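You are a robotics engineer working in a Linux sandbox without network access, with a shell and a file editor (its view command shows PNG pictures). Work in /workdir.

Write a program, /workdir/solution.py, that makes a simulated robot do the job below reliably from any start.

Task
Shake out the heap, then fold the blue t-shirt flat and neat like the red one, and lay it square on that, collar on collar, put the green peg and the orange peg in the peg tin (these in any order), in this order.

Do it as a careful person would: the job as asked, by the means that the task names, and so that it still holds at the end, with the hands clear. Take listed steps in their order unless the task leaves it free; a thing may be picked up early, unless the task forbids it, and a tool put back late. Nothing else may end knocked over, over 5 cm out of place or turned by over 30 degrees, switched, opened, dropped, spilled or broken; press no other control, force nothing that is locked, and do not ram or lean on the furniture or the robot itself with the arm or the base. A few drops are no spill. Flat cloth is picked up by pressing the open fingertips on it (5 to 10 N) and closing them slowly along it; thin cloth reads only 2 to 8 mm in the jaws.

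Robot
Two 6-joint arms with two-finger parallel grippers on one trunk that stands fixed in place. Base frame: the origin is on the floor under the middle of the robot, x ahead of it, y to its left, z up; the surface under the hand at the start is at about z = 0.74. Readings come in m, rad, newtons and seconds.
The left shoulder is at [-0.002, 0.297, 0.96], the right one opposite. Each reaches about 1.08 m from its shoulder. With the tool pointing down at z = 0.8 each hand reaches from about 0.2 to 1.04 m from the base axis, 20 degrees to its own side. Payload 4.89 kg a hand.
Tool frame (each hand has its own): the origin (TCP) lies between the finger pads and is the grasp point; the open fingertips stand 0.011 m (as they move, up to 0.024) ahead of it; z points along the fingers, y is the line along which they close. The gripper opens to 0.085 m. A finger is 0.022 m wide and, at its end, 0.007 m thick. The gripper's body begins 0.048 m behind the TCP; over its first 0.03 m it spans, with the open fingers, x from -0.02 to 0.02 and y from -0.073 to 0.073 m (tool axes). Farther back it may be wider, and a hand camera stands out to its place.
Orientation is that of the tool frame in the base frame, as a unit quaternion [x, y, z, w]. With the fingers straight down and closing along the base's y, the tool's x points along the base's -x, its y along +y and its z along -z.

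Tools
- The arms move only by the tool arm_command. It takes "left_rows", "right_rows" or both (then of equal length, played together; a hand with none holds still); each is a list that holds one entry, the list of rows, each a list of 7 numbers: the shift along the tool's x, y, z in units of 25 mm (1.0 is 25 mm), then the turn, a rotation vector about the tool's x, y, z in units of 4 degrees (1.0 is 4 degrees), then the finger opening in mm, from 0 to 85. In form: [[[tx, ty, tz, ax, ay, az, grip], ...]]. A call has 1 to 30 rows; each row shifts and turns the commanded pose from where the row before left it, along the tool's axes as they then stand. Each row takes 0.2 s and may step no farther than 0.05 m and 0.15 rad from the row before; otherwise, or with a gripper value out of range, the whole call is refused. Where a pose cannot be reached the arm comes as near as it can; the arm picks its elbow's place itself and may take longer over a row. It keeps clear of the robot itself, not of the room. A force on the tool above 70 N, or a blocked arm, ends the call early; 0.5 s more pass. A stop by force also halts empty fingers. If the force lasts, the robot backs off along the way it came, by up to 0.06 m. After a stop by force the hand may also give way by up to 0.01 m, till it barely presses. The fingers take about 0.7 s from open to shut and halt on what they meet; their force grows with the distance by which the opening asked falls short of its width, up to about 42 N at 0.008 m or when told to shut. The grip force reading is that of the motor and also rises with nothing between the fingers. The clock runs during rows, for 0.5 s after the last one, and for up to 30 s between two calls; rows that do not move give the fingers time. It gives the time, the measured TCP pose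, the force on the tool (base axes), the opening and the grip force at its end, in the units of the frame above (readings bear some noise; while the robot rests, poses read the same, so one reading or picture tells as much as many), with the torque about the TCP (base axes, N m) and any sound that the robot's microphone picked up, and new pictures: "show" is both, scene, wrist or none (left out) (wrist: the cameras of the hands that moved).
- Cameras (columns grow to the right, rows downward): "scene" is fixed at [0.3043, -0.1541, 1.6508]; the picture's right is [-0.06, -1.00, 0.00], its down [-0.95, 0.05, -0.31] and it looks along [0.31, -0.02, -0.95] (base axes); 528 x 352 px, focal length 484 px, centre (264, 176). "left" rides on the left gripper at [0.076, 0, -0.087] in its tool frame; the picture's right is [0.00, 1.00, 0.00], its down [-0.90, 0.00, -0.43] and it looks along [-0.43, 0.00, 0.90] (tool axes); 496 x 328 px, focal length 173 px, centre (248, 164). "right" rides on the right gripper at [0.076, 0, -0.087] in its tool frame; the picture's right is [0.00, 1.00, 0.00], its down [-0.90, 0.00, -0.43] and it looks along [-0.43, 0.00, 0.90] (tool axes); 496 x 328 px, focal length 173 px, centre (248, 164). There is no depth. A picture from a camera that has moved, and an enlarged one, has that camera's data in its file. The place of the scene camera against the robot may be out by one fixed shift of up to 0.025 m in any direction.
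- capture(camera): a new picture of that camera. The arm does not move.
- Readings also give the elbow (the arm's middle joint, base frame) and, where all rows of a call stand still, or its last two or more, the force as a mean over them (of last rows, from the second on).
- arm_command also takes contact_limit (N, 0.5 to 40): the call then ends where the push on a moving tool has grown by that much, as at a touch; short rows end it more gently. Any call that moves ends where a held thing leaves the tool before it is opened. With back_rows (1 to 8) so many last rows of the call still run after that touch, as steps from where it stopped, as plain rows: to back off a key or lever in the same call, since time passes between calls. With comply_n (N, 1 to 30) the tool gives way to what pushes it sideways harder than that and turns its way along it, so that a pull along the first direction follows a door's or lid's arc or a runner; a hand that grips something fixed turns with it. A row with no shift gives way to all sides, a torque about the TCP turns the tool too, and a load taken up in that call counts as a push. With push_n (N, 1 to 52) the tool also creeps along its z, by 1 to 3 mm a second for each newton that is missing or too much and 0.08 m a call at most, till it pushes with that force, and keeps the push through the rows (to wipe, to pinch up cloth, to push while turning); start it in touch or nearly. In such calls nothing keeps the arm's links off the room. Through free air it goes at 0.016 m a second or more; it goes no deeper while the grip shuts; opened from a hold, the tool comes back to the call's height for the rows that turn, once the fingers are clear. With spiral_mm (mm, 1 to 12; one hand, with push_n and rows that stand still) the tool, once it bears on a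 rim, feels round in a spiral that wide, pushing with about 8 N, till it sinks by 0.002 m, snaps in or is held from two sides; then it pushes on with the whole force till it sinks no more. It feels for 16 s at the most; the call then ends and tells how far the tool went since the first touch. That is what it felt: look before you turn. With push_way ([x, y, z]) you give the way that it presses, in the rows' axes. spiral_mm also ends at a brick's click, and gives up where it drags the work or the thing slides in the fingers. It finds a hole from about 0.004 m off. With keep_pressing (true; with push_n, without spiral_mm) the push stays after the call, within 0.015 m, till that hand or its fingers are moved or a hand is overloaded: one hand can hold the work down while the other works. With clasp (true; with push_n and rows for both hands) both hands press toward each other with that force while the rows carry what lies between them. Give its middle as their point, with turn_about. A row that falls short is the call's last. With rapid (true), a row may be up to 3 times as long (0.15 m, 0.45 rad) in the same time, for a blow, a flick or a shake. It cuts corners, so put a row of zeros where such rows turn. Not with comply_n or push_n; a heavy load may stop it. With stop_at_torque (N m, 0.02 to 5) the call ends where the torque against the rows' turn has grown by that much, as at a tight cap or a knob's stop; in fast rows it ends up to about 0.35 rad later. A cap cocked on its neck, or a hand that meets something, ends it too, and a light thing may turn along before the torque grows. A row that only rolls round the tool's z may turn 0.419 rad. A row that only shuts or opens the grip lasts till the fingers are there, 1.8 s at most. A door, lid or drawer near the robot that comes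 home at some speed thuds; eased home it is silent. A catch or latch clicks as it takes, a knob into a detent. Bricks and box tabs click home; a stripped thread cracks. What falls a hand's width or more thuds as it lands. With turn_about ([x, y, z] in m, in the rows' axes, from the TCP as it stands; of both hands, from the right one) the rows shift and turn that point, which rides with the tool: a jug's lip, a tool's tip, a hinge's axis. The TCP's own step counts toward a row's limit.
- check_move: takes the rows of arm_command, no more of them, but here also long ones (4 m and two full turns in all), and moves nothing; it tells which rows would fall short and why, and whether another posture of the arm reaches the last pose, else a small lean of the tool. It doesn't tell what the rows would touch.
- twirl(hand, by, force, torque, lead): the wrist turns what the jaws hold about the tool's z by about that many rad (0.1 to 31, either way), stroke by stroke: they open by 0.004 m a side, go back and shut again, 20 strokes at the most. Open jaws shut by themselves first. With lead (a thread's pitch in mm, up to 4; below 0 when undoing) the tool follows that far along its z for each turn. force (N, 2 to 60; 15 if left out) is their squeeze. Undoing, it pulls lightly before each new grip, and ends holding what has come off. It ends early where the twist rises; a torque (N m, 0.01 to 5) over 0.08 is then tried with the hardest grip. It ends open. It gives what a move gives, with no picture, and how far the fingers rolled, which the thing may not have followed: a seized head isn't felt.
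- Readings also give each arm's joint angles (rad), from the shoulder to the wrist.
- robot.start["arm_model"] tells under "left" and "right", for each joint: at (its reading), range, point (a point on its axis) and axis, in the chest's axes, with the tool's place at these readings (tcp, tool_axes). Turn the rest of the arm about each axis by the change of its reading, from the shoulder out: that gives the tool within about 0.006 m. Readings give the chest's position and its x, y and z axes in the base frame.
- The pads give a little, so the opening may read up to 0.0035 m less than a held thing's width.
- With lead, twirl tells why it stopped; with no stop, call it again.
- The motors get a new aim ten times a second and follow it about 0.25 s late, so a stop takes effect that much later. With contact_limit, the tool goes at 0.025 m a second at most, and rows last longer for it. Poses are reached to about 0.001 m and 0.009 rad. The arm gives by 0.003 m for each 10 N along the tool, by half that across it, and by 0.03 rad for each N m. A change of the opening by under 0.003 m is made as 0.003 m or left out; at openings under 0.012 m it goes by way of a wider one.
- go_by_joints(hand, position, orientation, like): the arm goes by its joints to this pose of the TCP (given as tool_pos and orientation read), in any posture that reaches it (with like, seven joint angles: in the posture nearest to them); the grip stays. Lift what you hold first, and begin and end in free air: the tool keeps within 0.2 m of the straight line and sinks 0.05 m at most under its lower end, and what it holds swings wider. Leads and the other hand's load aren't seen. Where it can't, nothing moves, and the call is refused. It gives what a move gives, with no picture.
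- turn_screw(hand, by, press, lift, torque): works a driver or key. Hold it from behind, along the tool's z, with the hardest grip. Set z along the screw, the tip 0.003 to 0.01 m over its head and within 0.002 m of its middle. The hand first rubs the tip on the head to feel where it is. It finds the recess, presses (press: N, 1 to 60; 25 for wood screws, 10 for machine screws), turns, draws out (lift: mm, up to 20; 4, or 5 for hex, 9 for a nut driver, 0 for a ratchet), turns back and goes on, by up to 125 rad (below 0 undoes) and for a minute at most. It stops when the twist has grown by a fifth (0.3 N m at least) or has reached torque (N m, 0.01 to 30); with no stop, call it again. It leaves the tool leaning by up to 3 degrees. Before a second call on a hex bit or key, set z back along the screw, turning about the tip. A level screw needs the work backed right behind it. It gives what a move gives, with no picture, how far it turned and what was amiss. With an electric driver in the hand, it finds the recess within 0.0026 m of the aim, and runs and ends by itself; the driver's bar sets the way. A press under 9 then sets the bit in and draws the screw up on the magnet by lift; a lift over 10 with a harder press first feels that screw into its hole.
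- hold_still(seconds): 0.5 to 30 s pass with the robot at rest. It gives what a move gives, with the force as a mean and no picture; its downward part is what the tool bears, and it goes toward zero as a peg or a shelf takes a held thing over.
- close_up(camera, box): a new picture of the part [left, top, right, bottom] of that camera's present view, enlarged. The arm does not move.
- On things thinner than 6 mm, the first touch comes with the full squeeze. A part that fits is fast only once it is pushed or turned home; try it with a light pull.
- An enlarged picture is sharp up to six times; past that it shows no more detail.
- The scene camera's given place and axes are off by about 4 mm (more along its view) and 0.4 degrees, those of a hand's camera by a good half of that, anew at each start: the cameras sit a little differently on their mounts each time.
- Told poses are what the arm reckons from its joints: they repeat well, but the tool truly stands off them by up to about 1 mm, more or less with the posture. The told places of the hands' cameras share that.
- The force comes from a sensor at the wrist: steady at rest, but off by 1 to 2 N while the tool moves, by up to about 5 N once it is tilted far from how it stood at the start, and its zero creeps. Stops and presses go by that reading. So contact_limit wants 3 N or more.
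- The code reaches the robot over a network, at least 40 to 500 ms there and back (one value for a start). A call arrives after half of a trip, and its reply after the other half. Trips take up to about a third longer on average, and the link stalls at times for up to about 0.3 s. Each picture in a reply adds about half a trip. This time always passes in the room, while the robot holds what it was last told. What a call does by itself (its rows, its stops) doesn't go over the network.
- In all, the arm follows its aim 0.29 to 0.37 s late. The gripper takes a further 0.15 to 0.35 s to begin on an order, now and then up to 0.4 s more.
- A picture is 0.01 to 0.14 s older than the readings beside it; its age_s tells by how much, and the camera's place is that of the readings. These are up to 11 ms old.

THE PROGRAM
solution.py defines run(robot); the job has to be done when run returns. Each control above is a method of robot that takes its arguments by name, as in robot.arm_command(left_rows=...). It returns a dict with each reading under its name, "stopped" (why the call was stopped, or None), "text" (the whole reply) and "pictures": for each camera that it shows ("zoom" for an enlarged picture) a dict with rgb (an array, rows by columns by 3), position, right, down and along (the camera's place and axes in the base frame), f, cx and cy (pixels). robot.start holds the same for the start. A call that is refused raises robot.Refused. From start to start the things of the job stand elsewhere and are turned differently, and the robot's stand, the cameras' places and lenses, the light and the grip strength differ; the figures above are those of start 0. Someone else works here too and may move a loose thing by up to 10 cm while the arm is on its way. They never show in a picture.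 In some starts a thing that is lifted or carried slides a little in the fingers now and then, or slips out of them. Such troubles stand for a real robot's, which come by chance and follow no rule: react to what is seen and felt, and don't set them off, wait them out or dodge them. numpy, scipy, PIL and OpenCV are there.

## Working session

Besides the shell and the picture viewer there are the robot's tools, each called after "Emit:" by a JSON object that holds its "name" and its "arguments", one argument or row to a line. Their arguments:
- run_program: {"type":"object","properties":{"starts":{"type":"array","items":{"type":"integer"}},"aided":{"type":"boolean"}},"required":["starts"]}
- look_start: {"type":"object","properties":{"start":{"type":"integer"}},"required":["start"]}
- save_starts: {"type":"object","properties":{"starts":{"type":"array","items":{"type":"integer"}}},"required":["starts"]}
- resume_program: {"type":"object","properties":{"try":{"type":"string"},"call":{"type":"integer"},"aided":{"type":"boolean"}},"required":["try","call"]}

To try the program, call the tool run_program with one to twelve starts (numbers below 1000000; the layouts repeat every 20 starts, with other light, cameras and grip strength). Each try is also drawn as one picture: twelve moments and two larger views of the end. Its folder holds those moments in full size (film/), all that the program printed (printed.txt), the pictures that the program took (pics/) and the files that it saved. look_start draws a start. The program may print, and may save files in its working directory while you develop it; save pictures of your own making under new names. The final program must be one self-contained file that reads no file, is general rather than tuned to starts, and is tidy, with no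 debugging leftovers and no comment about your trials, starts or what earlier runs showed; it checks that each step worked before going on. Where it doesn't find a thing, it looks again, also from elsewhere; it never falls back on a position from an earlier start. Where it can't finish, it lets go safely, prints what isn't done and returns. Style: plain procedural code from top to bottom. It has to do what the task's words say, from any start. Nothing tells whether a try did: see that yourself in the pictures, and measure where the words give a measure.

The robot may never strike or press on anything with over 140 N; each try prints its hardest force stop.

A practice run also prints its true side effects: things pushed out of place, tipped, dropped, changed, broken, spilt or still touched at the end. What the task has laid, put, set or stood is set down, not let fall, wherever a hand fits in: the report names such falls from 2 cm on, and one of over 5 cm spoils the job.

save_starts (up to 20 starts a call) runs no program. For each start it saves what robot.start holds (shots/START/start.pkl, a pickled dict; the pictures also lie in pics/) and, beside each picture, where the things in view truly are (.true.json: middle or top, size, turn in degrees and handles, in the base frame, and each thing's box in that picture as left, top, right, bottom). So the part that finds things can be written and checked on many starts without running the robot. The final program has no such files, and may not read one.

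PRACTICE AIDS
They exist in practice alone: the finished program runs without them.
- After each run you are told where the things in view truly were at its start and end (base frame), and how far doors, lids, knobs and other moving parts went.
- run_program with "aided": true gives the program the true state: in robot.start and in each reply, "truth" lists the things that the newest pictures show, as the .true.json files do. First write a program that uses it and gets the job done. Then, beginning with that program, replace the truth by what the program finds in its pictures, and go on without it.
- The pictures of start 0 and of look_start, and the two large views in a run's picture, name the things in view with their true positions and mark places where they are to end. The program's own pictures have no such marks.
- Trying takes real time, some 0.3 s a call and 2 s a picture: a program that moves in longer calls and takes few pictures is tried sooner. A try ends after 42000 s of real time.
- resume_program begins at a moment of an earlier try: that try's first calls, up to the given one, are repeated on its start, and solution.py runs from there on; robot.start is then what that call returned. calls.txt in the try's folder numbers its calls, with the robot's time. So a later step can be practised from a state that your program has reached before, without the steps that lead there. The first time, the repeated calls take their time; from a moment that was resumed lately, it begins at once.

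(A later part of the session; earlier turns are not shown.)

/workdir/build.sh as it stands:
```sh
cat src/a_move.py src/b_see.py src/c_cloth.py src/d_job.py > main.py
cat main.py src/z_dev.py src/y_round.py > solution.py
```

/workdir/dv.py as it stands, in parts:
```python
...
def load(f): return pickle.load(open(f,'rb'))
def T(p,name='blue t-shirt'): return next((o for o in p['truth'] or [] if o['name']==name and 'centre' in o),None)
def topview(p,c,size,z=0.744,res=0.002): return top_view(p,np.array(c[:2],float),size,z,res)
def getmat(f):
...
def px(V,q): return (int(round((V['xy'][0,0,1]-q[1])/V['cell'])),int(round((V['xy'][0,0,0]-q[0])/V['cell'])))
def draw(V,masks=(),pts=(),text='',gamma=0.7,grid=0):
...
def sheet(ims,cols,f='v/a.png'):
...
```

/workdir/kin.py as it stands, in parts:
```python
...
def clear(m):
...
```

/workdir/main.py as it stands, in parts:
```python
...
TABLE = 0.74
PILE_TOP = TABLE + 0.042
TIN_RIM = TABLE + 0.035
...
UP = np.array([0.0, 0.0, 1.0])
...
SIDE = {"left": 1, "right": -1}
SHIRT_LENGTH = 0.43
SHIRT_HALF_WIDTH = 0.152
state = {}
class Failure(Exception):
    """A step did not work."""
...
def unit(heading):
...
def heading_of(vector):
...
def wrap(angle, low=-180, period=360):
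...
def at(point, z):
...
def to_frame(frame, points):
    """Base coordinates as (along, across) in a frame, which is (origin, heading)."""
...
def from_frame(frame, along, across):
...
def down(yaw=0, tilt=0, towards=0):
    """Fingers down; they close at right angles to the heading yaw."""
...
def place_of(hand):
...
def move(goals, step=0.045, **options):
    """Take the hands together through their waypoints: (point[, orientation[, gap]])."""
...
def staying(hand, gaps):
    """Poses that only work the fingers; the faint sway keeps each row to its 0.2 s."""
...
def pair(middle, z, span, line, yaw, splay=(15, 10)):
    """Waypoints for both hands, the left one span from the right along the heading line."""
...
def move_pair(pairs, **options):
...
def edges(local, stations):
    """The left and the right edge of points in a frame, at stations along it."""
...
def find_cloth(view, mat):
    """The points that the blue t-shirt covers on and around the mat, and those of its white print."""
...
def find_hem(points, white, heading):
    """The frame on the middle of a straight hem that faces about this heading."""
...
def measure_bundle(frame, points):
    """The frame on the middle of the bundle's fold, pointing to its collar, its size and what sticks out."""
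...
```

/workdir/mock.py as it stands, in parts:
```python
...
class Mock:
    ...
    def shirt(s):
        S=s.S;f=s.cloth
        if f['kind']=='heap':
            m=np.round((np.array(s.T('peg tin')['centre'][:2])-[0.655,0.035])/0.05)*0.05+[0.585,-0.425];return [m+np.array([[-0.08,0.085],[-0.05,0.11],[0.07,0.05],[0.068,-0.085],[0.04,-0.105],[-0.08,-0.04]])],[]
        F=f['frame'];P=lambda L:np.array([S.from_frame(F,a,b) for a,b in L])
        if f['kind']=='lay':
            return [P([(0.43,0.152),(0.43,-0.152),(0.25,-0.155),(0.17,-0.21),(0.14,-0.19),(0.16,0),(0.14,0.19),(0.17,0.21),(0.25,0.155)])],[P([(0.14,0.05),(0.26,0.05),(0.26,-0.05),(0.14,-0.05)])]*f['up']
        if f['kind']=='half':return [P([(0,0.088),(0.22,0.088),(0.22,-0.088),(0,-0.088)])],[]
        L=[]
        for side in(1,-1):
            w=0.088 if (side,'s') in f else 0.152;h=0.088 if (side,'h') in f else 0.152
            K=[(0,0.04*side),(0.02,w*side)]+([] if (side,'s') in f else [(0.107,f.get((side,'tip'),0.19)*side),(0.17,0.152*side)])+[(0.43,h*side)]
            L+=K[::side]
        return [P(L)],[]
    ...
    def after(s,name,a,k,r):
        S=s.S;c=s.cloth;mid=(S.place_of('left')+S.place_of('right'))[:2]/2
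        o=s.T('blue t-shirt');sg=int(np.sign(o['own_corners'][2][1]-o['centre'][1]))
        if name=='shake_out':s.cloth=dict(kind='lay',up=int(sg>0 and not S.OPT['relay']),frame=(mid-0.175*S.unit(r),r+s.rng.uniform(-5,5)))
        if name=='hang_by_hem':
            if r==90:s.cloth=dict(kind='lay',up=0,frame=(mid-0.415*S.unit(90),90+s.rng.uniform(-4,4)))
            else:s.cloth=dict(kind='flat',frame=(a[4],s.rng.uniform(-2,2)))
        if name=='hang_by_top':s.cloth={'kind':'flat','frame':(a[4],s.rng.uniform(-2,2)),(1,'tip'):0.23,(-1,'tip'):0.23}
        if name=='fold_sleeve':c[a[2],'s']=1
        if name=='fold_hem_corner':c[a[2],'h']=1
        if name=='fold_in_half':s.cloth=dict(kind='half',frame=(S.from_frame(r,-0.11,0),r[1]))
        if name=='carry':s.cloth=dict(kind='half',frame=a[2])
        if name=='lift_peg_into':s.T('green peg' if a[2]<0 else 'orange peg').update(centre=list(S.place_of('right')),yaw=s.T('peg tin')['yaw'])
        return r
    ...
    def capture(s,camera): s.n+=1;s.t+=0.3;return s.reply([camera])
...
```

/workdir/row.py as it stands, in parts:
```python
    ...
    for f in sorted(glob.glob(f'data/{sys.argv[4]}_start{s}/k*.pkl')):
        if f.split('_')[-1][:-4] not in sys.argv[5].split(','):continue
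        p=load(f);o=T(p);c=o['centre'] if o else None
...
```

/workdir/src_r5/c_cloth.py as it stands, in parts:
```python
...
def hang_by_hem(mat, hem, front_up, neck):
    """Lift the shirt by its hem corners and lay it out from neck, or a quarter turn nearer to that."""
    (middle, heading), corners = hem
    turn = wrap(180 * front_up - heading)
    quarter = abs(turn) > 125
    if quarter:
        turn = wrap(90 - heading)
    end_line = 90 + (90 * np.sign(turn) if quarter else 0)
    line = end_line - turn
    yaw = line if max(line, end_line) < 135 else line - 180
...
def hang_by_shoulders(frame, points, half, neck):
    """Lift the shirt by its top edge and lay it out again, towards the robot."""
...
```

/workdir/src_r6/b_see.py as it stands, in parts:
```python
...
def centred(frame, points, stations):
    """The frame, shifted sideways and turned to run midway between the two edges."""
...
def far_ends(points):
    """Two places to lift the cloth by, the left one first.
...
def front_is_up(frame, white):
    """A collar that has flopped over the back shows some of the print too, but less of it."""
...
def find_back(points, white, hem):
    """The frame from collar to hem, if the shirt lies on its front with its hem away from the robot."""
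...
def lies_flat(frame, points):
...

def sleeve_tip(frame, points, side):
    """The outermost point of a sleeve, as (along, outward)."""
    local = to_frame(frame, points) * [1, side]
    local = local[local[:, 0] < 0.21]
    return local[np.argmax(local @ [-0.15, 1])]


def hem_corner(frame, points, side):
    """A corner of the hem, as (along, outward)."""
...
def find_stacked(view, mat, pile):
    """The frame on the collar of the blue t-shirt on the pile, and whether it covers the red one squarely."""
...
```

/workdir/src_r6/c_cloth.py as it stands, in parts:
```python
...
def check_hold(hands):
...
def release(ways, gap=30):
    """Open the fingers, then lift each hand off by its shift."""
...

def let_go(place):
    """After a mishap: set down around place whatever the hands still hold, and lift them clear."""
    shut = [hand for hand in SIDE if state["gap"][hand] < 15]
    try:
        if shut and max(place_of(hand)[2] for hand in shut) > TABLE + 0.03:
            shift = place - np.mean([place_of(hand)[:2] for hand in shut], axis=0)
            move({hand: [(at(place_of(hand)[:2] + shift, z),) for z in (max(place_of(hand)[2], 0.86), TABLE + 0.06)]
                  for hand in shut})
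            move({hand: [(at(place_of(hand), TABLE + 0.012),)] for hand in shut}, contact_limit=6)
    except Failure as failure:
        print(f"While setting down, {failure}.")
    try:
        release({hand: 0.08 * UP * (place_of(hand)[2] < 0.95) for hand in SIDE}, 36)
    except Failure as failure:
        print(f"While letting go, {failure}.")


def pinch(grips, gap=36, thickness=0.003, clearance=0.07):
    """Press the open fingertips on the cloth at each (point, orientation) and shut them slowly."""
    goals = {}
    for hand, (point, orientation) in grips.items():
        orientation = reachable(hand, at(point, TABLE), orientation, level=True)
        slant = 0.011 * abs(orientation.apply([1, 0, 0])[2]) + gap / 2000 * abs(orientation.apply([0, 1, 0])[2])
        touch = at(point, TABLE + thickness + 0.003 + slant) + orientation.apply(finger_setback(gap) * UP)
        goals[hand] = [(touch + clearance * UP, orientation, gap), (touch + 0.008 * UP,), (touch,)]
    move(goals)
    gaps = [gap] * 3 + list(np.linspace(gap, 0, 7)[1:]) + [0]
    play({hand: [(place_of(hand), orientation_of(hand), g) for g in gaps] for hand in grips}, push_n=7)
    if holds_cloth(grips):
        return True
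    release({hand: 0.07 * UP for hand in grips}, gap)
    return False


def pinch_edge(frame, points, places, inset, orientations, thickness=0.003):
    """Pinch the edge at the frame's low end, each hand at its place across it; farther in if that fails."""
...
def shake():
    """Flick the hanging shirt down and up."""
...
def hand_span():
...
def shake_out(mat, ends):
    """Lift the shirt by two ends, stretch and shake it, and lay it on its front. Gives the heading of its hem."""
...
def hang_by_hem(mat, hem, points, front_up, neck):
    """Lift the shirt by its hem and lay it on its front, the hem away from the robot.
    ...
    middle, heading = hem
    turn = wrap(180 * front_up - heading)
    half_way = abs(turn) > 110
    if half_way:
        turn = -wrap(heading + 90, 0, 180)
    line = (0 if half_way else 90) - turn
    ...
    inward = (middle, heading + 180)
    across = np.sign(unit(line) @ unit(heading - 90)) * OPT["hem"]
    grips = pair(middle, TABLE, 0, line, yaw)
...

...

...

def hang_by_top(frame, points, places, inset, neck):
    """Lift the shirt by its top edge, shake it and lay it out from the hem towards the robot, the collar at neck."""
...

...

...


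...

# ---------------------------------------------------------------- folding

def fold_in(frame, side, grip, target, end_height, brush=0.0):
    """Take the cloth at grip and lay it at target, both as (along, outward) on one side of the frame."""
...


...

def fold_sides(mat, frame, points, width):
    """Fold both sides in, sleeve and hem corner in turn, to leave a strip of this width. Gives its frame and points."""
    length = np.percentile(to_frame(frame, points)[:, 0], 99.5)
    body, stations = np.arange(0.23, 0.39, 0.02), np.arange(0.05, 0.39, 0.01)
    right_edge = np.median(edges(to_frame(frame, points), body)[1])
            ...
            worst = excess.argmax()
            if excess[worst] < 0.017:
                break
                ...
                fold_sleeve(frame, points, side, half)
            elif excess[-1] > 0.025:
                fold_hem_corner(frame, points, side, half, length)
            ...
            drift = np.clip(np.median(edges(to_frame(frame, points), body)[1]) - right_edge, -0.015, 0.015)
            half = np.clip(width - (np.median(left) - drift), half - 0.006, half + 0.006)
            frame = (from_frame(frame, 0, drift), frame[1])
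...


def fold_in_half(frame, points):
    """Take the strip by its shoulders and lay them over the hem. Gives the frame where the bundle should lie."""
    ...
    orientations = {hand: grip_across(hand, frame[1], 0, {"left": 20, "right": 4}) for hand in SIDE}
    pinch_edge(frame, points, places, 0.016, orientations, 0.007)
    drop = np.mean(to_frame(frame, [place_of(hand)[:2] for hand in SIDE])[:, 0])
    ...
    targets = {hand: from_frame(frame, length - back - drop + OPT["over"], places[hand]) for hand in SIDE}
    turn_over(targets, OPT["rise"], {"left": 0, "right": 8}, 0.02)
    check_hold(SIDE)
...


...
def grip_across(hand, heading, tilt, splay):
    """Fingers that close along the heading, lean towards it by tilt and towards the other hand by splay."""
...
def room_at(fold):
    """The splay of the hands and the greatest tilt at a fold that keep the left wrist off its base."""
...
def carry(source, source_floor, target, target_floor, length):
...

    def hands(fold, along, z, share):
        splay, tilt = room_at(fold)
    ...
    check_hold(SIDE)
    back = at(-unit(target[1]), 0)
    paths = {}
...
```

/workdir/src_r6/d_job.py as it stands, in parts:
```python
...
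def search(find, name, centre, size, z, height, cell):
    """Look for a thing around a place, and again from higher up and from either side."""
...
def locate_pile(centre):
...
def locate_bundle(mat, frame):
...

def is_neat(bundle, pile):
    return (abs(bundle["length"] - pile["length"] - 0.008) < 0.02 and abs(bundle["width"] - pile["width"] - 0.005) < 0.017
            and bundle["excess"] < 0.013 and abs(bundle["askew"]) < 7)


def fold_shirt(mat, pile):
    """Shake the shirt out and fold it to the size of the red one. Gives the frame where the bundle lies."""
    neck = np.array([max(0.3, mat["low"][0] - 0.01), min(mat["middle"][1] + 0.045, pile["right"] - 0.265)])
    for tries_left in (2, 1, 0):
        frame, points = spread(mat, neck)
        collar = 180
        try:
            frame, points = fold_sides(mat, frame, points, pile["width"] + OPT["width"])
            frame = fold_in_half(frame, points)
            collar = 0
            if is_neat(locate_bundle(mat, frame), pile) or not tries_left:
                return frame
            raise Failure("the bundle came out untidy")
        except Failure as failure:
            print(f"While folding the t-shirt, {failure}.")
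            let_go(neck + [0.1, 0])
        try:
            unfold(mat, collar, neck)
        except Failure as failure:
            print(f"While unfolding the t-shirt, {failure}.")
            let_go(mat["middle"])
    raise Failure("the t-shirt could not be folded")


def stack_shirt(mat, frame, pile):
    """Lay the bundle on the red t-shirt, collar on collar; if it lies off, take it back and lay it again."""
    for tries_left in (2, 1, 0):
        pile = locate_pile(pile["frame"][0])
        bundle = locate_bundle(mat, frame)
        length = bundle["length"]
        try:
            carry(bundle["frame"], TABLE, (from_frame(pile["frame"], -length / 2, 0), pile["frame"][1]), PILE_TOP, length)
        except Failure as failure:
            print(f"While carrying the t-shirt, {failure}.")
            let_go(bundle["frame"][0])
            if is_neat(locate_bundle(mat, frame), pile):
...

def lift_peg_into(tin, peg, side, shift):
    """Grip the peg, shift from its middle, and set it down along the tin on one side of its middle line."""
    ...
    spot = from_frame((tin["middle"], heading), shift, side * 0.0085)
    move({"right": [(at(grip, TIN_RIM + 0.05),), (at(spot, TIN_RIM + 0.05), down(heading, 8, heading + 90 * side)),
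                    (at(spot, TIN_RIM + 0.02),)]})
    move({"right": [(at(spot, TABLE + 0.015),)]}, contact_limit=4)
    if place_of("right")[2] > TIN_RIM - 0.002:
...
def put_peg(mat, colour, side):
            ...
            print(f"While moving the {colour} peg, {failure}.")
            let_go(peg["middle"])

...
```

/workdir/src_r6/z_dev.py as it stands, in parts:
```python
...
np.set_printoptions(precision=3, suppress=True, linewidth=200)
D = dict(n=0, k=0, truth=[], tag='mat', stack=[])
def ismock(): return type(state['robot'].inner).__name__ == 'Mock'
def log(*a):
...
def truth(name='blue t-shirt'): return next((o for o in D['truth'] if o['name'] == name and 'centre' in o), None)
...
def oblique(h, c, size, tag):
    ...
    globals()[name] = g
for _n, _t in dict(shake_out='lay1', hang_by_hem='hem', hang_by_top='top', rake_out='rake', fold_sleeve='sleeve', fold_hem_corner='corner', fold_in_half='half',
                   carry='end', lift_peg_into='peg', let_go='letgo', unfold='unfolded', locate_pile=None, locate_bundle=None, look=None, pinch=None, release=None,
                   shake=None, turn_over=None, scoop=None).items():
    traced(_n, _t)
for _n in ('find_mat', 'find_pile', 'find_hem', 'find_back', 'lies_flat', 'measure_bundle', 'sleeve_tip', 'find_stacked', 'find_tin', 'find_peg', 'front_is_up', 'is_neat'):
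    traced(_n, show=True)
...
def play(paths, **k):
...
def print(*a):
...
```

```bash
cd /workdir; cat > /tmp/p.py <<'E'
exec(open('/workdir/dv.py').read())
import json
ims=[]
for k in(11,8,10,17):
    s=pickle.load(open(f'shots/{k}/start.pkl','rb'));tr=json.load(open(f'shots/{k}/pics/000_scene.true.json'))['things'];c=next(o for o in tr if 'red' in o['name'])['centre']
    for cam in('left','scene'):
        p={a:np.array(b) for a,b in s['pictures'][cam].items()};V=topview(p,(c[0]+0.03,c[1]+0.06),(0.36,0.34),0.84,0.0012);im=draw(V,[],[c],f'{k} {cam} {c[:2]}',0.7)
        for d in(0.1,0.15,0.2):cv2.line(im,px(V,(c[0]-0.2,c[1]+d)),px(V,(c[0]+0.3,c[1]+d)),(0,255,0),1)
        ims.append(im)
sheet(ims,4)
E
python3 /tmp/p.py; grep -h "carry/scoop" data/011*/log.txt | grep -v "o=59\|o=60" | cut -c1-140; python3 - <<'E'
import json
R=[]
for k in range(20):
    tr=json.load(open(f'/workdir/shots/{k}/pics/000_scene.true.json'))['things'];c=next(o for o in tr if 'red' in o['name']);r=next((o for o in tr if 'blue rag' in o['name']),None)
    print(k,c['centre'][:2],c['yaw'],r and round(min(q[1] for q in r['own_corners'])-c['centre'][1],3),end=' | ')
E
```

```text
75 carry/scoop t=251.2 l:[ 0.522 -0.235  0.755] F[-1  0  1] o=8.0 r:[ 0.548 -0.356  0.753] F[-1 -1  5] o=7.6  
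71 carry/scoop t=224.3 l:[ 0.542 -0.308  0.754] F[-1  0  1] o=7.2 r:[ 0.542 -0.432  0.753] F[0 0 3] o=8.1  
69 carry/scoop t=207.7 l:[ 0.525 -0.184  0.756] F[ 0 -1  3] o=7.0 r:[ 0.541 -0.307  0.753] F[0 1 2] o=7.0  
63 carry/scoop t=217.6 l:[ 0.528 -0.356  0.755] F[ 0 -2  0] o=7.7 r:[ 0.546 -0.478  0.753] F[-3  1  0] o=8.0  
69 carry/scoop t=210.7 l:[ 0.533 -0.337  0.755] F[ 0 -2  4] o=8.1 r:[ 0.536 -0.461  0.754] F[2 0 2] o=7.6  
82 carry/scoop t=247.0 l:[0.246 0.006 0.797] F[ 0 -3  1] o=6.7 r:[ 0.269 -0.115  0.792] F[0 0 1] o=8.1  
92 carry/scoop t=283.1 l:[ 0.545 -0.337  0.756] F[ 1 -3  3] o=7.6 r:[ 0.54  -0.46   0.753] F[ 0 -1  0] o=7.3  
69 carry/scoop t=243.6 l:[ 0.538 -0.301  0.755] F[ 1 -1  2] o=7.7 r:[ 0.543 -0.425  0.752] F[0 1 0] o=7.2  
74 carry/scoop t=253.1 l:[ 0.548 -0.362  0.755] F[0 1 1] o=7.2 r:[ 0.553 -0.486  0.753] F[-1  0  0] o=8.4  
77 carry/scoop t=269.8 l:[ 0.531 -0.327  0.755] F[ 1 -1 -1] o=7.5 r:[ 0.542 -0.451  0.753] F[-1  0  3] o=7.2  
0 [0.456, -0.006] -89.0 0.138 | 1 [0.35, 0.056] -91.0 0.176 | 2 [0.413, -0.013] -90.0 0.145 | 3 [0.363, 0.067] -89.0 0.165 | 4 [0.461, 0.009] -89.0 0.173 | 5 [0.406, 0.001] -94.0 0.181 | 6 [0.409, 0.037] -82.0 0.195 | 7 [0.412, 0.018] -93.0 0.164 | 8 [0.42, -0.02] -89.0 0.152 | 9 [0.414, -0.053] -85.0 0.185 | 10 [0.351, 0.117] -87.0 0.165 | 11 [0.358, 0.083] -87.0 0.149 | 12 [0.457, 0.037] -86.0 0.145 | 13 [0.355, -0.054] -92.0 0.186 | 14 [0.414, -0.01] -89.0 0.142 | 15 [0.359, -0.035] -83.0 0.217 | 16 [0.356, -0.001] -84.0 0.183 | 17 [0.462, -0.071] -95.0 0.153 | 18 [0.455, 0.02] -88.0 0.162 | 19 [0.398, -0.041] -89.0 0.173 | 
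```

View /workdir/v/a.png

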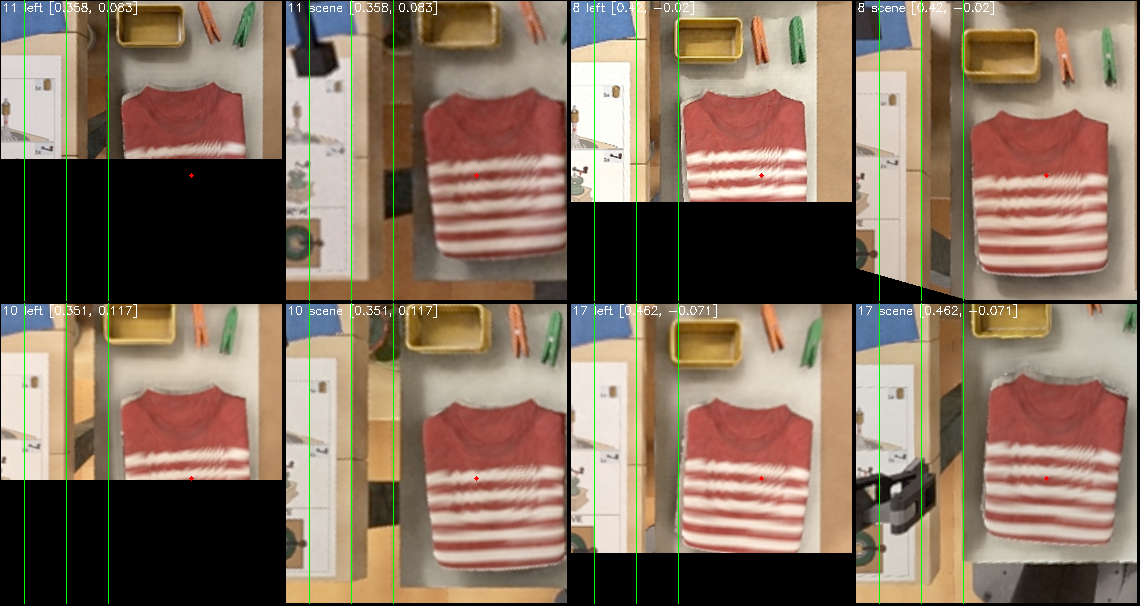

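```bash
cd /workdir; cat > /tmp/p.py <<'E'
exec(open('/workdir/dv.py').read())
mm=lambda a:np.round(np.array(a)*1000).astype(int)
for f in sorted(glob.glob('data/011*/k*half.pkl')):
    p=load(f);o=T(p);M=getmat(f);V=topview(p,o['centre'],(0.38,0.36),0.758,0.0015);P,W=find_cloth(V,M);b=measure_bundle((P.mean(0),0),P);F=b['frame']
    print(f[14:17],'hem corners',mm(to_frame(F,np.array(o['own_corners'])[:2,:2])).ravel(),'outline',mm(edges(to_frame(F,P)[:,::-1],[0.078,0.062,0.045,0,-0.045,-0.062,-0.078])[0]))
def why(points,white,heading):
    for _ in range(2):
        local = to_frame((np.zeros(2), heading), points)
        near = local[:, 0] > local[:, 0].max() - 0.07
        corners = [points[near][np.argmax(local[near] @ [1.2, side])] for side in (1, -1)]
        heading = heading_of(corners[0] - corners[1]) - 90
    w=np.linalg.norm(corners[0] - corners[1]);frame = ((corners[0] + corners[1]) / 2, heading)
    across = np.arange(-0.1, 0.101, 0.02)
    try:rim, _ = edges(to_frame(frame, points)[:, ::-1], across)
    except Failure:return f'w {w:.3f} x'
    slope, offset = np.polyfit(across, rim, 1)
    frame = (from_frame(frame, offset, 0), wrap(heading - np.degrees(slope), -135));local = to_frame(frame, points)
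    left, right = edges(local, np.arange(-0.025, -0.101, -0.015));middle = (left[0] + right[0]) / 2
    return f"w {w:.3f} hd {frame[1]:.0f} dev {abs(rim - offset - slope * across).max():.3f} over {local[:,0].max():.3f} w0 {left[0]-right[0]:.3f} narrow {min(left[1:].min() - middle, middle - right[1:].max()):.3f} white {(to_frame(frame, white)[:, 0] > -0.09).sum()}"
for s,k,h in(('286','15',180),('286','19',0),('286','21',0),('286','23',0),('286','25',0),('291','21',0),('291','23',0),('281','15',0),('281','16',0),('281','18',180),('281','21',180),('281','13',0),('286','13',0)):
    f=glob.glob(f'data/011_start{s}/k{k}*')[0];M=getmat(f);P,W=find_cloth(topview(load(f),M['middle'],(0.54,0.62),0.745),M);print(s,k,why(P,W,h),find_hem(P,W,h) is not None)
E
python3 /tmp/p.py; python3 tv.py 5 0.0022 0.54 0.6 '011_start286/k1[359]*' '011_start286/k2[35]*' '011_start291/k2[1367]*' '011_start281/k13*'
```

```text
283 hem corners [196  25 165 -36] outline [219 227 217 214 225 216 215]
286 hem corners [189  63 175 -28] outline [214 210 218 213 226 219 218]
288 hem corners [169  93 179 -32] outline [213 219 222 209 223 217 204]
290 hem corners [186  20 175 -27] outline [205 219 224 214 222 221 213]
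293 hem corners [190  34 152 -71] outline [214 220 222 215 227 207 199]
295 hem corners [182  39 172 -27] outline [212 221 213 213 227 217 215]
296 hem corners [181  25 154 -48] outline [211 221 214 208 218 214 212]
297 hem corners [177  46 171 -33] outline [229 229 231 222 229 233 225]
299 hem corners [180  45 156 -63] outline [208 212 213 210 221 214 172]
286 15 w 0.255 hd 175 dev 0.008 over 0.008 w0 0.265 narrow 0.114 white 0 False
286 19 w 0.326 hd -3 dev 0.001 over 0.001 w0 0.352 narrow 0.143 white 0 False
286 21 w 0.333 hd -7 dev 0.001 over 0.000 w0 0.357 narrow 0.148 white 0 False
286 23 w 0.338 hd -9 dev 0.001 over 0.001 w0 0.346 narrow 0.155 white 0 False
286 25 w 0.322 hd -3 dev 0.001 over 0.001 w0 0.335 narrow 0.154 white 0 True
291 21 w 0.320 hd 5 dev 0.009 over 0.009 w0 0.331 narrow 0.148 white 0 False
291 23 w 0.312 hd -0 dev 0.003 over 0.002 w0 0.326 narrow 0.153 white 0 True
281 15 w 0.258 hd 2 dev 0.005 over 0.005 w0 0.264 narrow 0.134 white 0 True
281 16 w 0.256 hd 5 dev 0.005 over 0.008 w0 0.270 narrow 0.129 white 0 True
281 18 w 0.259 hd 197 dev 0.003 over 0.004 w0 0.265 narrow 0.128 white 0 True
281 21 w 0.264 hd 182 dev 0.006 over 0.006 w0 0.268 narrow 0.125 white 0 False
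281 13 w 0.242 hd -2 dev 0.002 over 0.002 w0 0.250 narrow 0.123 white 0 False
286 13 w 0.250 hd -0 dev 0.004 over 0.004 w0 0.260 narrow 0.117 white 0 False
```

View /workdir/v/a.png

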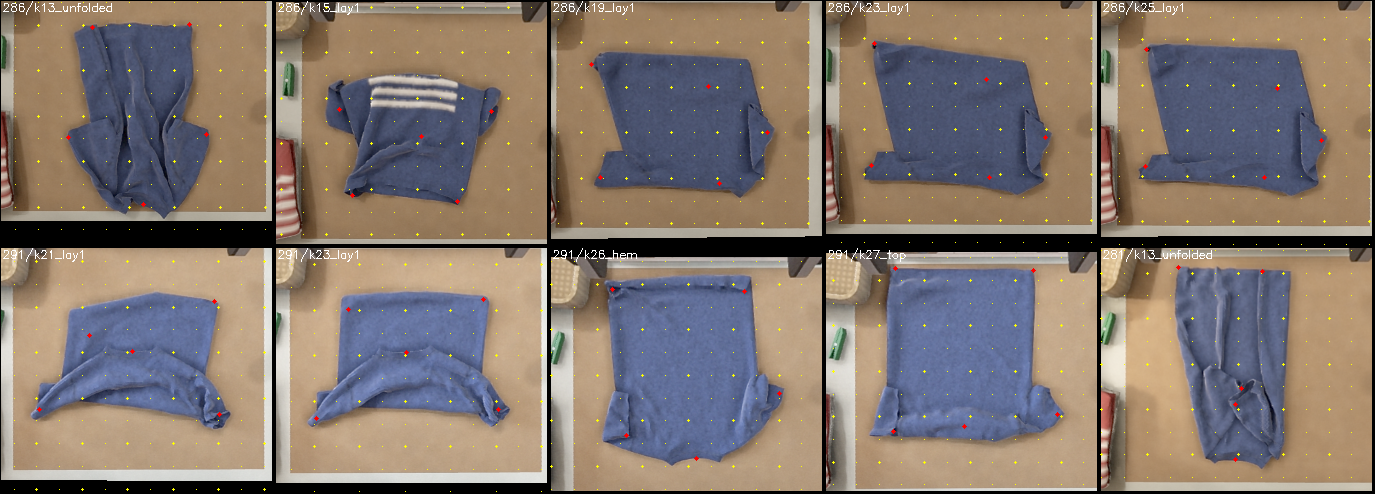

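```bash
cd /workdir; python3 - <<'E'
import re
s=open('row.py').read().replace("sys.argv[5].split(','):continue","sys.argv[5].split(',') or len(ims)>=int(__import__('os').environ.get('N',99)):continue");open('row.py','w').write(s)
E
N=4 python3 row.py 0.003 0.56 0.6 011 lay1,hem,top 283 299 288 291 297; cp v/a.png v/b.png; N=3 python3 row.py 0.003 0.56 0.6 011 lay1,hem,top 290 293 295 296 281; python3 -c "
import cv2,numpy as np;cv2.imwrite('v/a.png',np.hstack([cv2.imread('v/b.png'),cv2.imread('v/a.png')]))"
```

```text
(no output)
```

View /workdir/v/a.png

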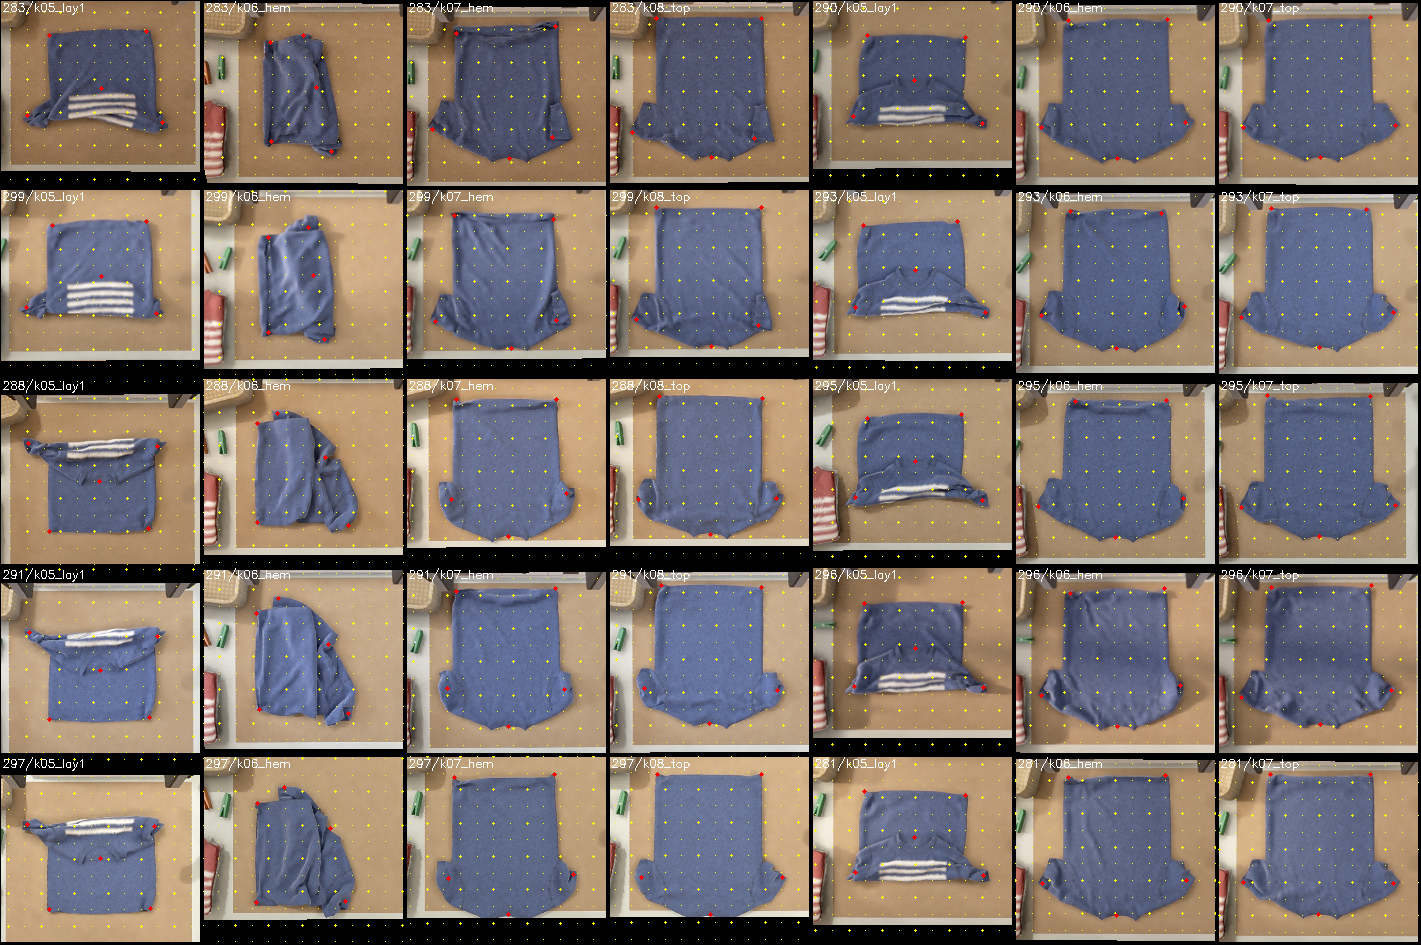

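```bash
cd /workdir; python3 - <<'E'
s=open('src/c_cloth.py').read()
def cut(a,b,new=''):
    global s
    i=s.index(a);j=s.index(b,i);s=s[:i]+new+s[j:]
def rep(a,b):
    global s
    assert a in s,a
    s=s.replace(a,b)
cut('def let_go(','def pinch(','''def let_go(place, height=0.0):
    """After a mishap: set down around place whatever the hands still hold, and lift them clear."""
    shut = [hand for hand in SIDE if state["gap"][hand] < 15]
    try:
        if shut and max(place_of(hand)[2] for hand in shut) > TABLE + 0.03:
            shift = place - np.mean([place_of(hand)[:2] for hand in shut], axis=0)
            height = max(height, *(place_of(hand)[2] for hand in shut))
            move({hand: [(at(place_of(hand)[:2] + share * shift, z),)
                         for share, z in ((0, height), (1, height), (1, min(height, TABLE + 0.06)))] for hand in shut})
            move({hand: [(at(place_of(hand), TABLE + 0.012),)] for hand in shut}, contact_limit=6)
    except Failure as failure:
        print(f"While setting down, {failure}.")
    try:
        release({hand: 0.08 * UP * (place_of(hand)[2] < 0.95) for hand in SIDE}, 36)
    except Failure as failure:
        print(f"While letting go, {failure}.")


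''')
rep('* OPT["hem"]','* 0.125')
cut('def hang_by_top(','# ---------------------------------------------------------------- folding','''def hang_by_shoulders(frame, points, neck):
    """Lift the shirt by its shoulders, shake it and lay it out from the hem towards the robot, the collar at neck."""
    splay, yaw = (15, 5), frame[1] + 90
    places = {hand: side * min(0.16, sleeve_tip(frame, points, side)[1] - 0.03) for hand, side in SIDE.items()}
    orientations = {hand: waypoint[1] for hand, waypoint in pair(neck, TABLE, 0, yaw, yaw, splay).items()}
    pinch_edge(frame, points, places, 0.018, orientations)
    drop, offset = to_frame(frame, [place_of(hand)[:2] for hand in SIDE]).mean(0)
    span, hang = hand_span() + 0.004, SHIRT_LENGTH - drop

    def hands(along, z):
        return pair(neck + [along, offset], TABLE + z, span, 90, 90, splay)

    move_pair([hands(0.17, 0.24), hands(0.38, hang + 0.11)])
    shake()
    move_pair([hands(SHIRT_LENGTH - 0.005, hang + 0.025), hands(drop + 0.06, 0.08), hands(drop - 0.008, 0.012)])
    release({hand: 0.08 * UP for hand in SIDE})


def spread(mat, neck):
    """Work the shirt until it lies flat on its front, sleeves out, the collar at neck. Gives its frame and points."""
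    heading, smoothed = 0, False
    for _ in range(18):
        points, white = look_at_cloth(mat)
        try:
            hem = next(filter(None, (find_hem(points, white, guess) for guess in (heading, 0, 180, 90))), None)
            frame = hem and find_back(points, white, hem)
            if frame and smoothed and lies_flat(frame, points):
                return frame, points
            smoothed = frame is not None and not smoothed
            if smoothed:
                hang_by_shoulders(frame, points, neck)
            elif hem:
                heading = hang_by_hem(mat, hem, points, front_is_up(hem, white), neck - [0.01, 0])
            else:
                heading = shake_out(mat, far_ends(points))
        except Failure as failure:
            print(f"While spreading the t-shirt, {failure}.")
            let_go(mat["middle"])
            smoothed = False
    raise Failure("the t-shirt would not lie flat")


''')
cut('def fold_in(','def fold_sides(','''def fold_in(frame, side, grip, target, end_height):
    """Take the cloth at grip and lay it at target, both as (along, outward) on one side of the frame."""
    start, end = (from_frame(frame, along, side * outward) for along, outward in (grip, target))
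    try:
        if pinch({"right": (start, down(frame[1]))}):
            turn_over({"right": end}, 0.35 * np.linalg.norm(end - start), {"right": 28}, end_height)
            release({"right": at(-0.03 * side * unit(frame[1] + 90), 0.07)})
    except Failure as failure:
        print(f"While folding a side in, {failure}.")
        let_go(place_of("right")[:2])


def fold_sleeve(frame, points, side, half):
    """The first sleeve draws its crease inward; the second comes to lie on the first."""
    local = to_frame(frame, points) * [1, side]
    along = np.median(local[np.linalg.norm(local - sleeve_tip(frame, points, side), axis=1) < 0.035, 0])
    outward = local[abs(local[:, 0] - along) < 0.008, 1].max() - 0.017
    slack, end_height = (np.clip((outward - 0.19) / 3, 0.004, 0.011), 0.014) if side == 1 else (0.004, 0.02)
    fold_in(frame, side, (along, outward), (min(along, 0.125) - 0.005, 2 * (half + slack) - outward), end_height)


def fold_hem_corner(frame, points, side, half, length):
    grip = hem_corner(frame, points, side) - [0.022, 0.015]
    fold_in(frame, side, grip, (length - 0.024, 2 * (half - 0.003) - (SHIRT_HALF_WIDTH - 0.017)), 0.014)


''')
rep("np.arange(0.05, 0.39, 0.01)","np.arange(0.05, min(length - 0.03, 0.4), 0.01)")
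rep("excess[worst] < 0.017","excess[worst] < 0.015")
rep("excess[-1] > 0.025","excess[-1] > 0.021")
rep("half - 0.006, half + 0.006","half - 0.003, half + 0.003")
rep("pinch_edge(frame, points, places, 0.016, orientations, 0.007)","pinch_edge(frame, points, places, 0.02, orientations, 0.007)")
rep('OPT["rise"]','0.115')
rep("0.062",'OPT["grip"]')
cut('    def hands(fold, along, z, share):','    back = at(-unit(target[1]), 0)','''    def hands(fold, along, z, share, like=source):
        return {hand: (at(from_frame(fold, along, across), z),
                       grip_across(hand, fold[1], share * room_at(fold)[1], room_at(like)[0]))
                for hand, across in zip(SIDE, held)}

    move_pair([hands(source, 0.1, source_floor + 0.135, 0.5), hands(source, 0.12, PILE_TOP + hang + 0.035, 0)], step=OPT["lift"])
    check_hold(SIDE)
    # The wrists keep their splay until the collar rests, or the hanging bundle would swing askew.
    move_pair([hands(target, hang + 0.012, PILE_TOP + hang + 0.03, 0)], step=OPT["cross"])
    D['hook']()
    move_pair([hands(target, hang + 0.004, target_floor + hang - 0.02, 0), hands(target, 0.145, target_floor + 0.12, 0.5),
               hands(target, 0.07, target_floor + 0.045, 1, target), hands(target, 0.029, target_floor + 0.014, 1, target)], step=0.03)
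    check_hold(SIDE)
''')
open('src/c_cloth.py','w').write(s)

s=open('src/b_see.py').read()
rep('''def sleeve_tip(''','''def is_strip(frame, points, width):
    """Whether the shirt lies at full length with both sides folded in."""
    local = to_frame(frame, points)
    if np.ptp(local[:, 0]) < SHIRT_LENGTH - 0.012:
        return False
    left, right = edges(local, local[:, 0].min() + np.arange(0.045, 0.39, 0.01))
    return abs(left - right - width).max() < 0.024


def sleeve_tip(''')
open('src/b_see.py','w').write(s)

s=open('src/d_job.py').read()
cut('def is_neat(','def lift_peg_into(','''def is_neat(bundle, pile):
    return (abs(bundle["length"] - pile["length"] - 0.012) < 0.02 and abs(bundle["width"] - pile["width"] - 0.005) < 0.017
            and bundle["excess"] < 0.015 and abs(bundle["askew"]) < 7)


def fold_shirt(mat, pile):
    """Shake the shirt out and fold it to the size of the red one. Gives the frame where the bundle lies."""
    neck = np.array([max(0.3, mat["low"][0] - 0.01), min(mat["middle"][1] + 0.045, pile["right"] - 0.265)])
    width = pile["width"] + OPT["width"]
    frame, points = fold_sides(mat, *spread(mat, neck), width)
    for _ in range(3):
        try:
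            return fold_in_half(frame, points)
        except Failure as failure:
            print(f"While folding the t-shirt in half, {failure}.")
            let_go(from_frame(frame, 0.025, 0))
        points, _ = look_at_cloth(mat)
        if not is_strip(frame, points, width):
            break
        frame = centred(frame, points, np.arange(0.08, 0.37, 0.01))
    raise Failure("it could not be folded in half")


def stack_shirt(mat, frame, pile):
    """Lay the bundle on the red t-shirt, collar on collar, and again if it lies off. True if it lies square."""
    for tries_left in (2, 1, 0):
        pile = locate_pile(pile["frame"][0])
        bundle = locate_bundle(mat, frame)
        length = bundle["length"]
        try:
            carry(bundle["frame"], TABLE, (from_frame(pile["frame"], -length / 2, 0), pile["frame"][1]), PILE_TOP, length)
        except Failure as failure:
            print(f"While carrying the t-shirt, {failure}.")
            let_go(mat["middle"], 1.12)
            if tries_left and is_neat(locate_bundle(mat, frame), pile):
                continue
            raise Failure("it came unfolded")
        collar, square = search(lambda view: find_stacked(view, mat, pile), "the folded t-shirt",
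                                pile["frame"][0], (0.36, 0.4), PILE_TOP + 0.012, 0.42, 0.0015)
        if square or not tries_left:
            return square
        carry((from_frame(collar, 0.006 - length, 0), collar[1]), PILE_TOP, bundle["frame"], TABLE, length)


def do_shirt(mat):
    pile = locate_pile(mat["middle"] + [-0.11, 0.4])
    for tries_left in (2, 1, 0):
        try:
            frame = fold_shirt(mat, pile)
            neat = is_neat(locate_bundle(mat, frame), pile)
            if tries_left and not neat:
                raise Failure("the bundle came out untidy")
            square = stack_shirt(mat, frame, pile)
        except Failure as failure:
            print(f"While working on the t-shirt, {failure}.")
            let_go(mat["middle"], 1.12)
            continue
        if not (neat and square):
            raise Failure("it does not lie neat and square on the red one")
        return
    raise Failure("every try went wrong")


''')
rep('''    move({"right": [(at(grip, TIN_RIM + 0.05),), (at(spot, TIN_RIM + 0.05), down(heading, 8, heading + 90 * side)),
                    (at(spot, TIN_RIM + 0.02),)]})
''','''    move({"right": [(at(grip, TIN_RIM + 0.02),), (at((spot[0], grip[1]), TIN_RIM + 0.02),),
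                    (at(spot, TIN_RIM + 0.02), down(heading, 8, heading + 90 * side))]})
''')
rep('let_go(peg["middle"])','let_go(peg["middle"], TIN_RIM + 0.02)')
open('src/d_job.py','w').write(s)

s=open('src/z_dev.py').read()
rep("hang_by_top='top', rake_out='rake', ","hang_by_shoulders='top', fold_in='tuck', ")
rep(" unfold='unfolded',","")
rep("'is_neat'):","'is_neat', 'is_strip'):")
rep("D = dict(n=0,","D = dict(hook=lambda: None, n=0,")
open('src/z_dev.py','w').write(s)
s=open('mock.py').read()
rep("if name=='hang_by_top':s.cloth={'kind':'flat','frame':(a[4],","if name=='hang_by_shoulders':s.cloth={'kind':'flat','frame':(a[2],")
rep("(0.22,0.088),(0.22,-0.088)","(0.23,0.088),(0.23,-0.088)")
rep("        if name=='carry':","        if name=='let_go' and S.OPT['test'] in('bundle','carryslip'):s.cloth=dict(kind='heap')\n        if name=='carry':")
open('mock.py','w').write(s)
E
cat > src/y_round.py <<'E'


OPT = dict(relay=1, width=0.004, over=0.03, grip=0.062, lift=0.045, cross=0.035, test='', pegs=0)
PILES = [(0.456, -0.006), (0.35, 0.056), (0.413, -0.013), (0.363, 0.067), (0.461, 0.009), (0.406, 0.001), (0.409, 0.037), (0.412, 0.018), (0.42, -0.02), (0.414, -0.053),
         (0.351, 0.117), (0.358, 0.083), (0.457, 0.037), (0.355, -0.054), (0.414, -0.01), (0.359, -0.035), (0.356, -0.001), (0.462, -0.071), (0.455, 0.02), (0.398, -0.041)]
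SLOW = dict(lift=0.025, cross=0.018)
VAR = {10: dict(pegs=1), 1: dict(pegs=1, **SLOW), 16: dict(grip=0.071, pegs=1), 13: dict(pegs=1, **SLOW), 9: dict(test='halfslip', grip=0.071), 6: dict(test='carryslip'), 7: dict(test='bundle'),
       3: dict(), 11: dict(grip=0.071), 19: dict(**SLOW), 17: dict(), 0: dict(grip=0.071, **SLOW)}
def setup():
    global front_shows, carry, fold_sides, is_neat, turn_over, put_peg, look_at_cloth
    o = truth(); sg = int(np.sign(o['own_corners'][2][1] - o['centre'][1]))
    k = int(np.linalg.norm(np.array(PILES) - truth('folded red t-shirt')['centre'][:2], axis=1).argmin())
    OPT.update(VAR.get(k, {})); log(k, sg, OPT)
    F = dict(globals()); test = OPT['test']
    def first(key):
        D[key] = D.get(key, 0) + 1
        return D[key] == 1
    def front_shows(mat, middle):
        return sg > 0 if ismock() else F['front_shows'](mat, middle)
    def side_view(c, size, tag):
        if ismock(): return
        move({'left': [(np.array([c[0] + 0.05, 0.45, 1.05]), down(0), 36)], 'right': [(np.array([c[0], c[1] - 0.28, 0.95]), down(-90, 40, 90), 85)]})
        move({'right': [(np.array([c[0], c[1] - 0.28, 0.83]), down(-90, 65, 90))]}, show='wrist'); oblique('right', c, size, tag); log('    ', truth())
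        move({'right': [(np.array([c[0], c[1] - 0.28, 0.97]), down(-60, 20, 90))]})
    def drop(hand):
        play({hand: staying(hand, [20] * 5 + [0] * 4)}); raise Failure('TEST')
    def hook():
        if test == 'carryslip' and first('slip'): drop('left')
        if not ismock():
            r = state['robot'].capture(camera='scene'); log('     hanging', truth()); log('     hands', place_of('left'), place_of('right'))
    D['hook'] = hook
    def carry(*a):
        F['carry'](*a)
        if a[3] > 0.76: side_view(from_frame(a[2], 0.11, 0), 0.26, 'oend')
        D['tag'] = 'end'
    def fold_sides(*a):
        if test in ('bundle', 'carryslip', 'halfslip') and not first('sides'): raise StopIteration
        return F['fold_sides'](*a)
    def look_at_cloth(mat):
        if state['reply']['time_s'] > 470: raise StopIteration
        return F['look_at_cloth'](mat)
    def is_neat(*a): return F['is_neat'](*a) and test != 'bundle'
    def turn_over(targets, *a):
        if test == 'halfslip' and len(targets) == 2 and first('slip'):
            move({h: [(place_of(h) + [0.05, 0, 0.08],)] for h in SIDE}); drop('left')
        F['turn_over'](targets, *a)
    def put_peg(*a):
        if not OPT['pegs']: raise StopIteration
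        F['put_peg'](*a)
E
sh build.sh; bash mall.sh "10 1 16 13 9 6 7 3 11 19 17 0" "0" | grep -v "^Done"
```

```text
-- v0 ===== 10
time 223.60000000000034 calls 105
-- v0 ===== 1
   !!! call 59 fold_in_half/turn_over right link7 leaflet [ 0.777 -0.379  0.83 ]
   !!! call 60 fold_in_half/release right link7 leaflet [ 0.777 -0.379  0.83 ]
time 227.8000000000003 calls 105
-- v0 ===== 16
   !!! call 59 fold_in_half/turn_over right link7 leaflet [ 0.776 -0.449  0.829]
   !!! call 60 fold_in_half/release right link7 leaflet [ 0.776 -0.449  0.829]
time 225.20000000000024 calls 105
-- v0 ===== 13
time 229.2000000000003 calls 105
-- v0 ===== 9
While folding the t-shirt in half, TEST.
test over
time 203.50000000000014 calls 85
-- v0 ===== 6
While carrying the t-shirt, TEST.
While working on the t-shirt, the cloth is not where it should lie.
test over
time 260.40000000000026 calls 104
-- v0 ===== 7
While working on the t-shirt, the bundle came out untidy.
test over
time 225.70000000000022 calls 90
-- v0 ===== 3
   !!! call 67 fold_in_half/turn_over right link7 leaflet [ 0.777 -0.354  0.831]
   !!! call 68 fold_in_half/release right link7 leaflet [ 0.777 -0.354  0.831]
test over
time 203.50000000000017 calls 83
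-- v0 ===== 11
   !!! call 67 fold_in_half/turn_over right link7 leaflet [ 0.775 -0.367  0.831]
   !!! call 68 fold_in_half/release right link7 leaflet [ 0.775 -0.367  0.831]
test over
time 204.70000000000013 calls 83
-- v0 ===== 19
test over
time 208.90000000000015 calls 83
-- v0 ===== 17
test over
time 205.5000000000001 calls 83
-- v0 ===== 0
   !!! call 79 carry left link4 side table [0.359 0.095 0.884]
   !!! call 80 carry left link4 side table [0.33  0.099 0.881]
test over
time 209.10000000000014 calls 83
```

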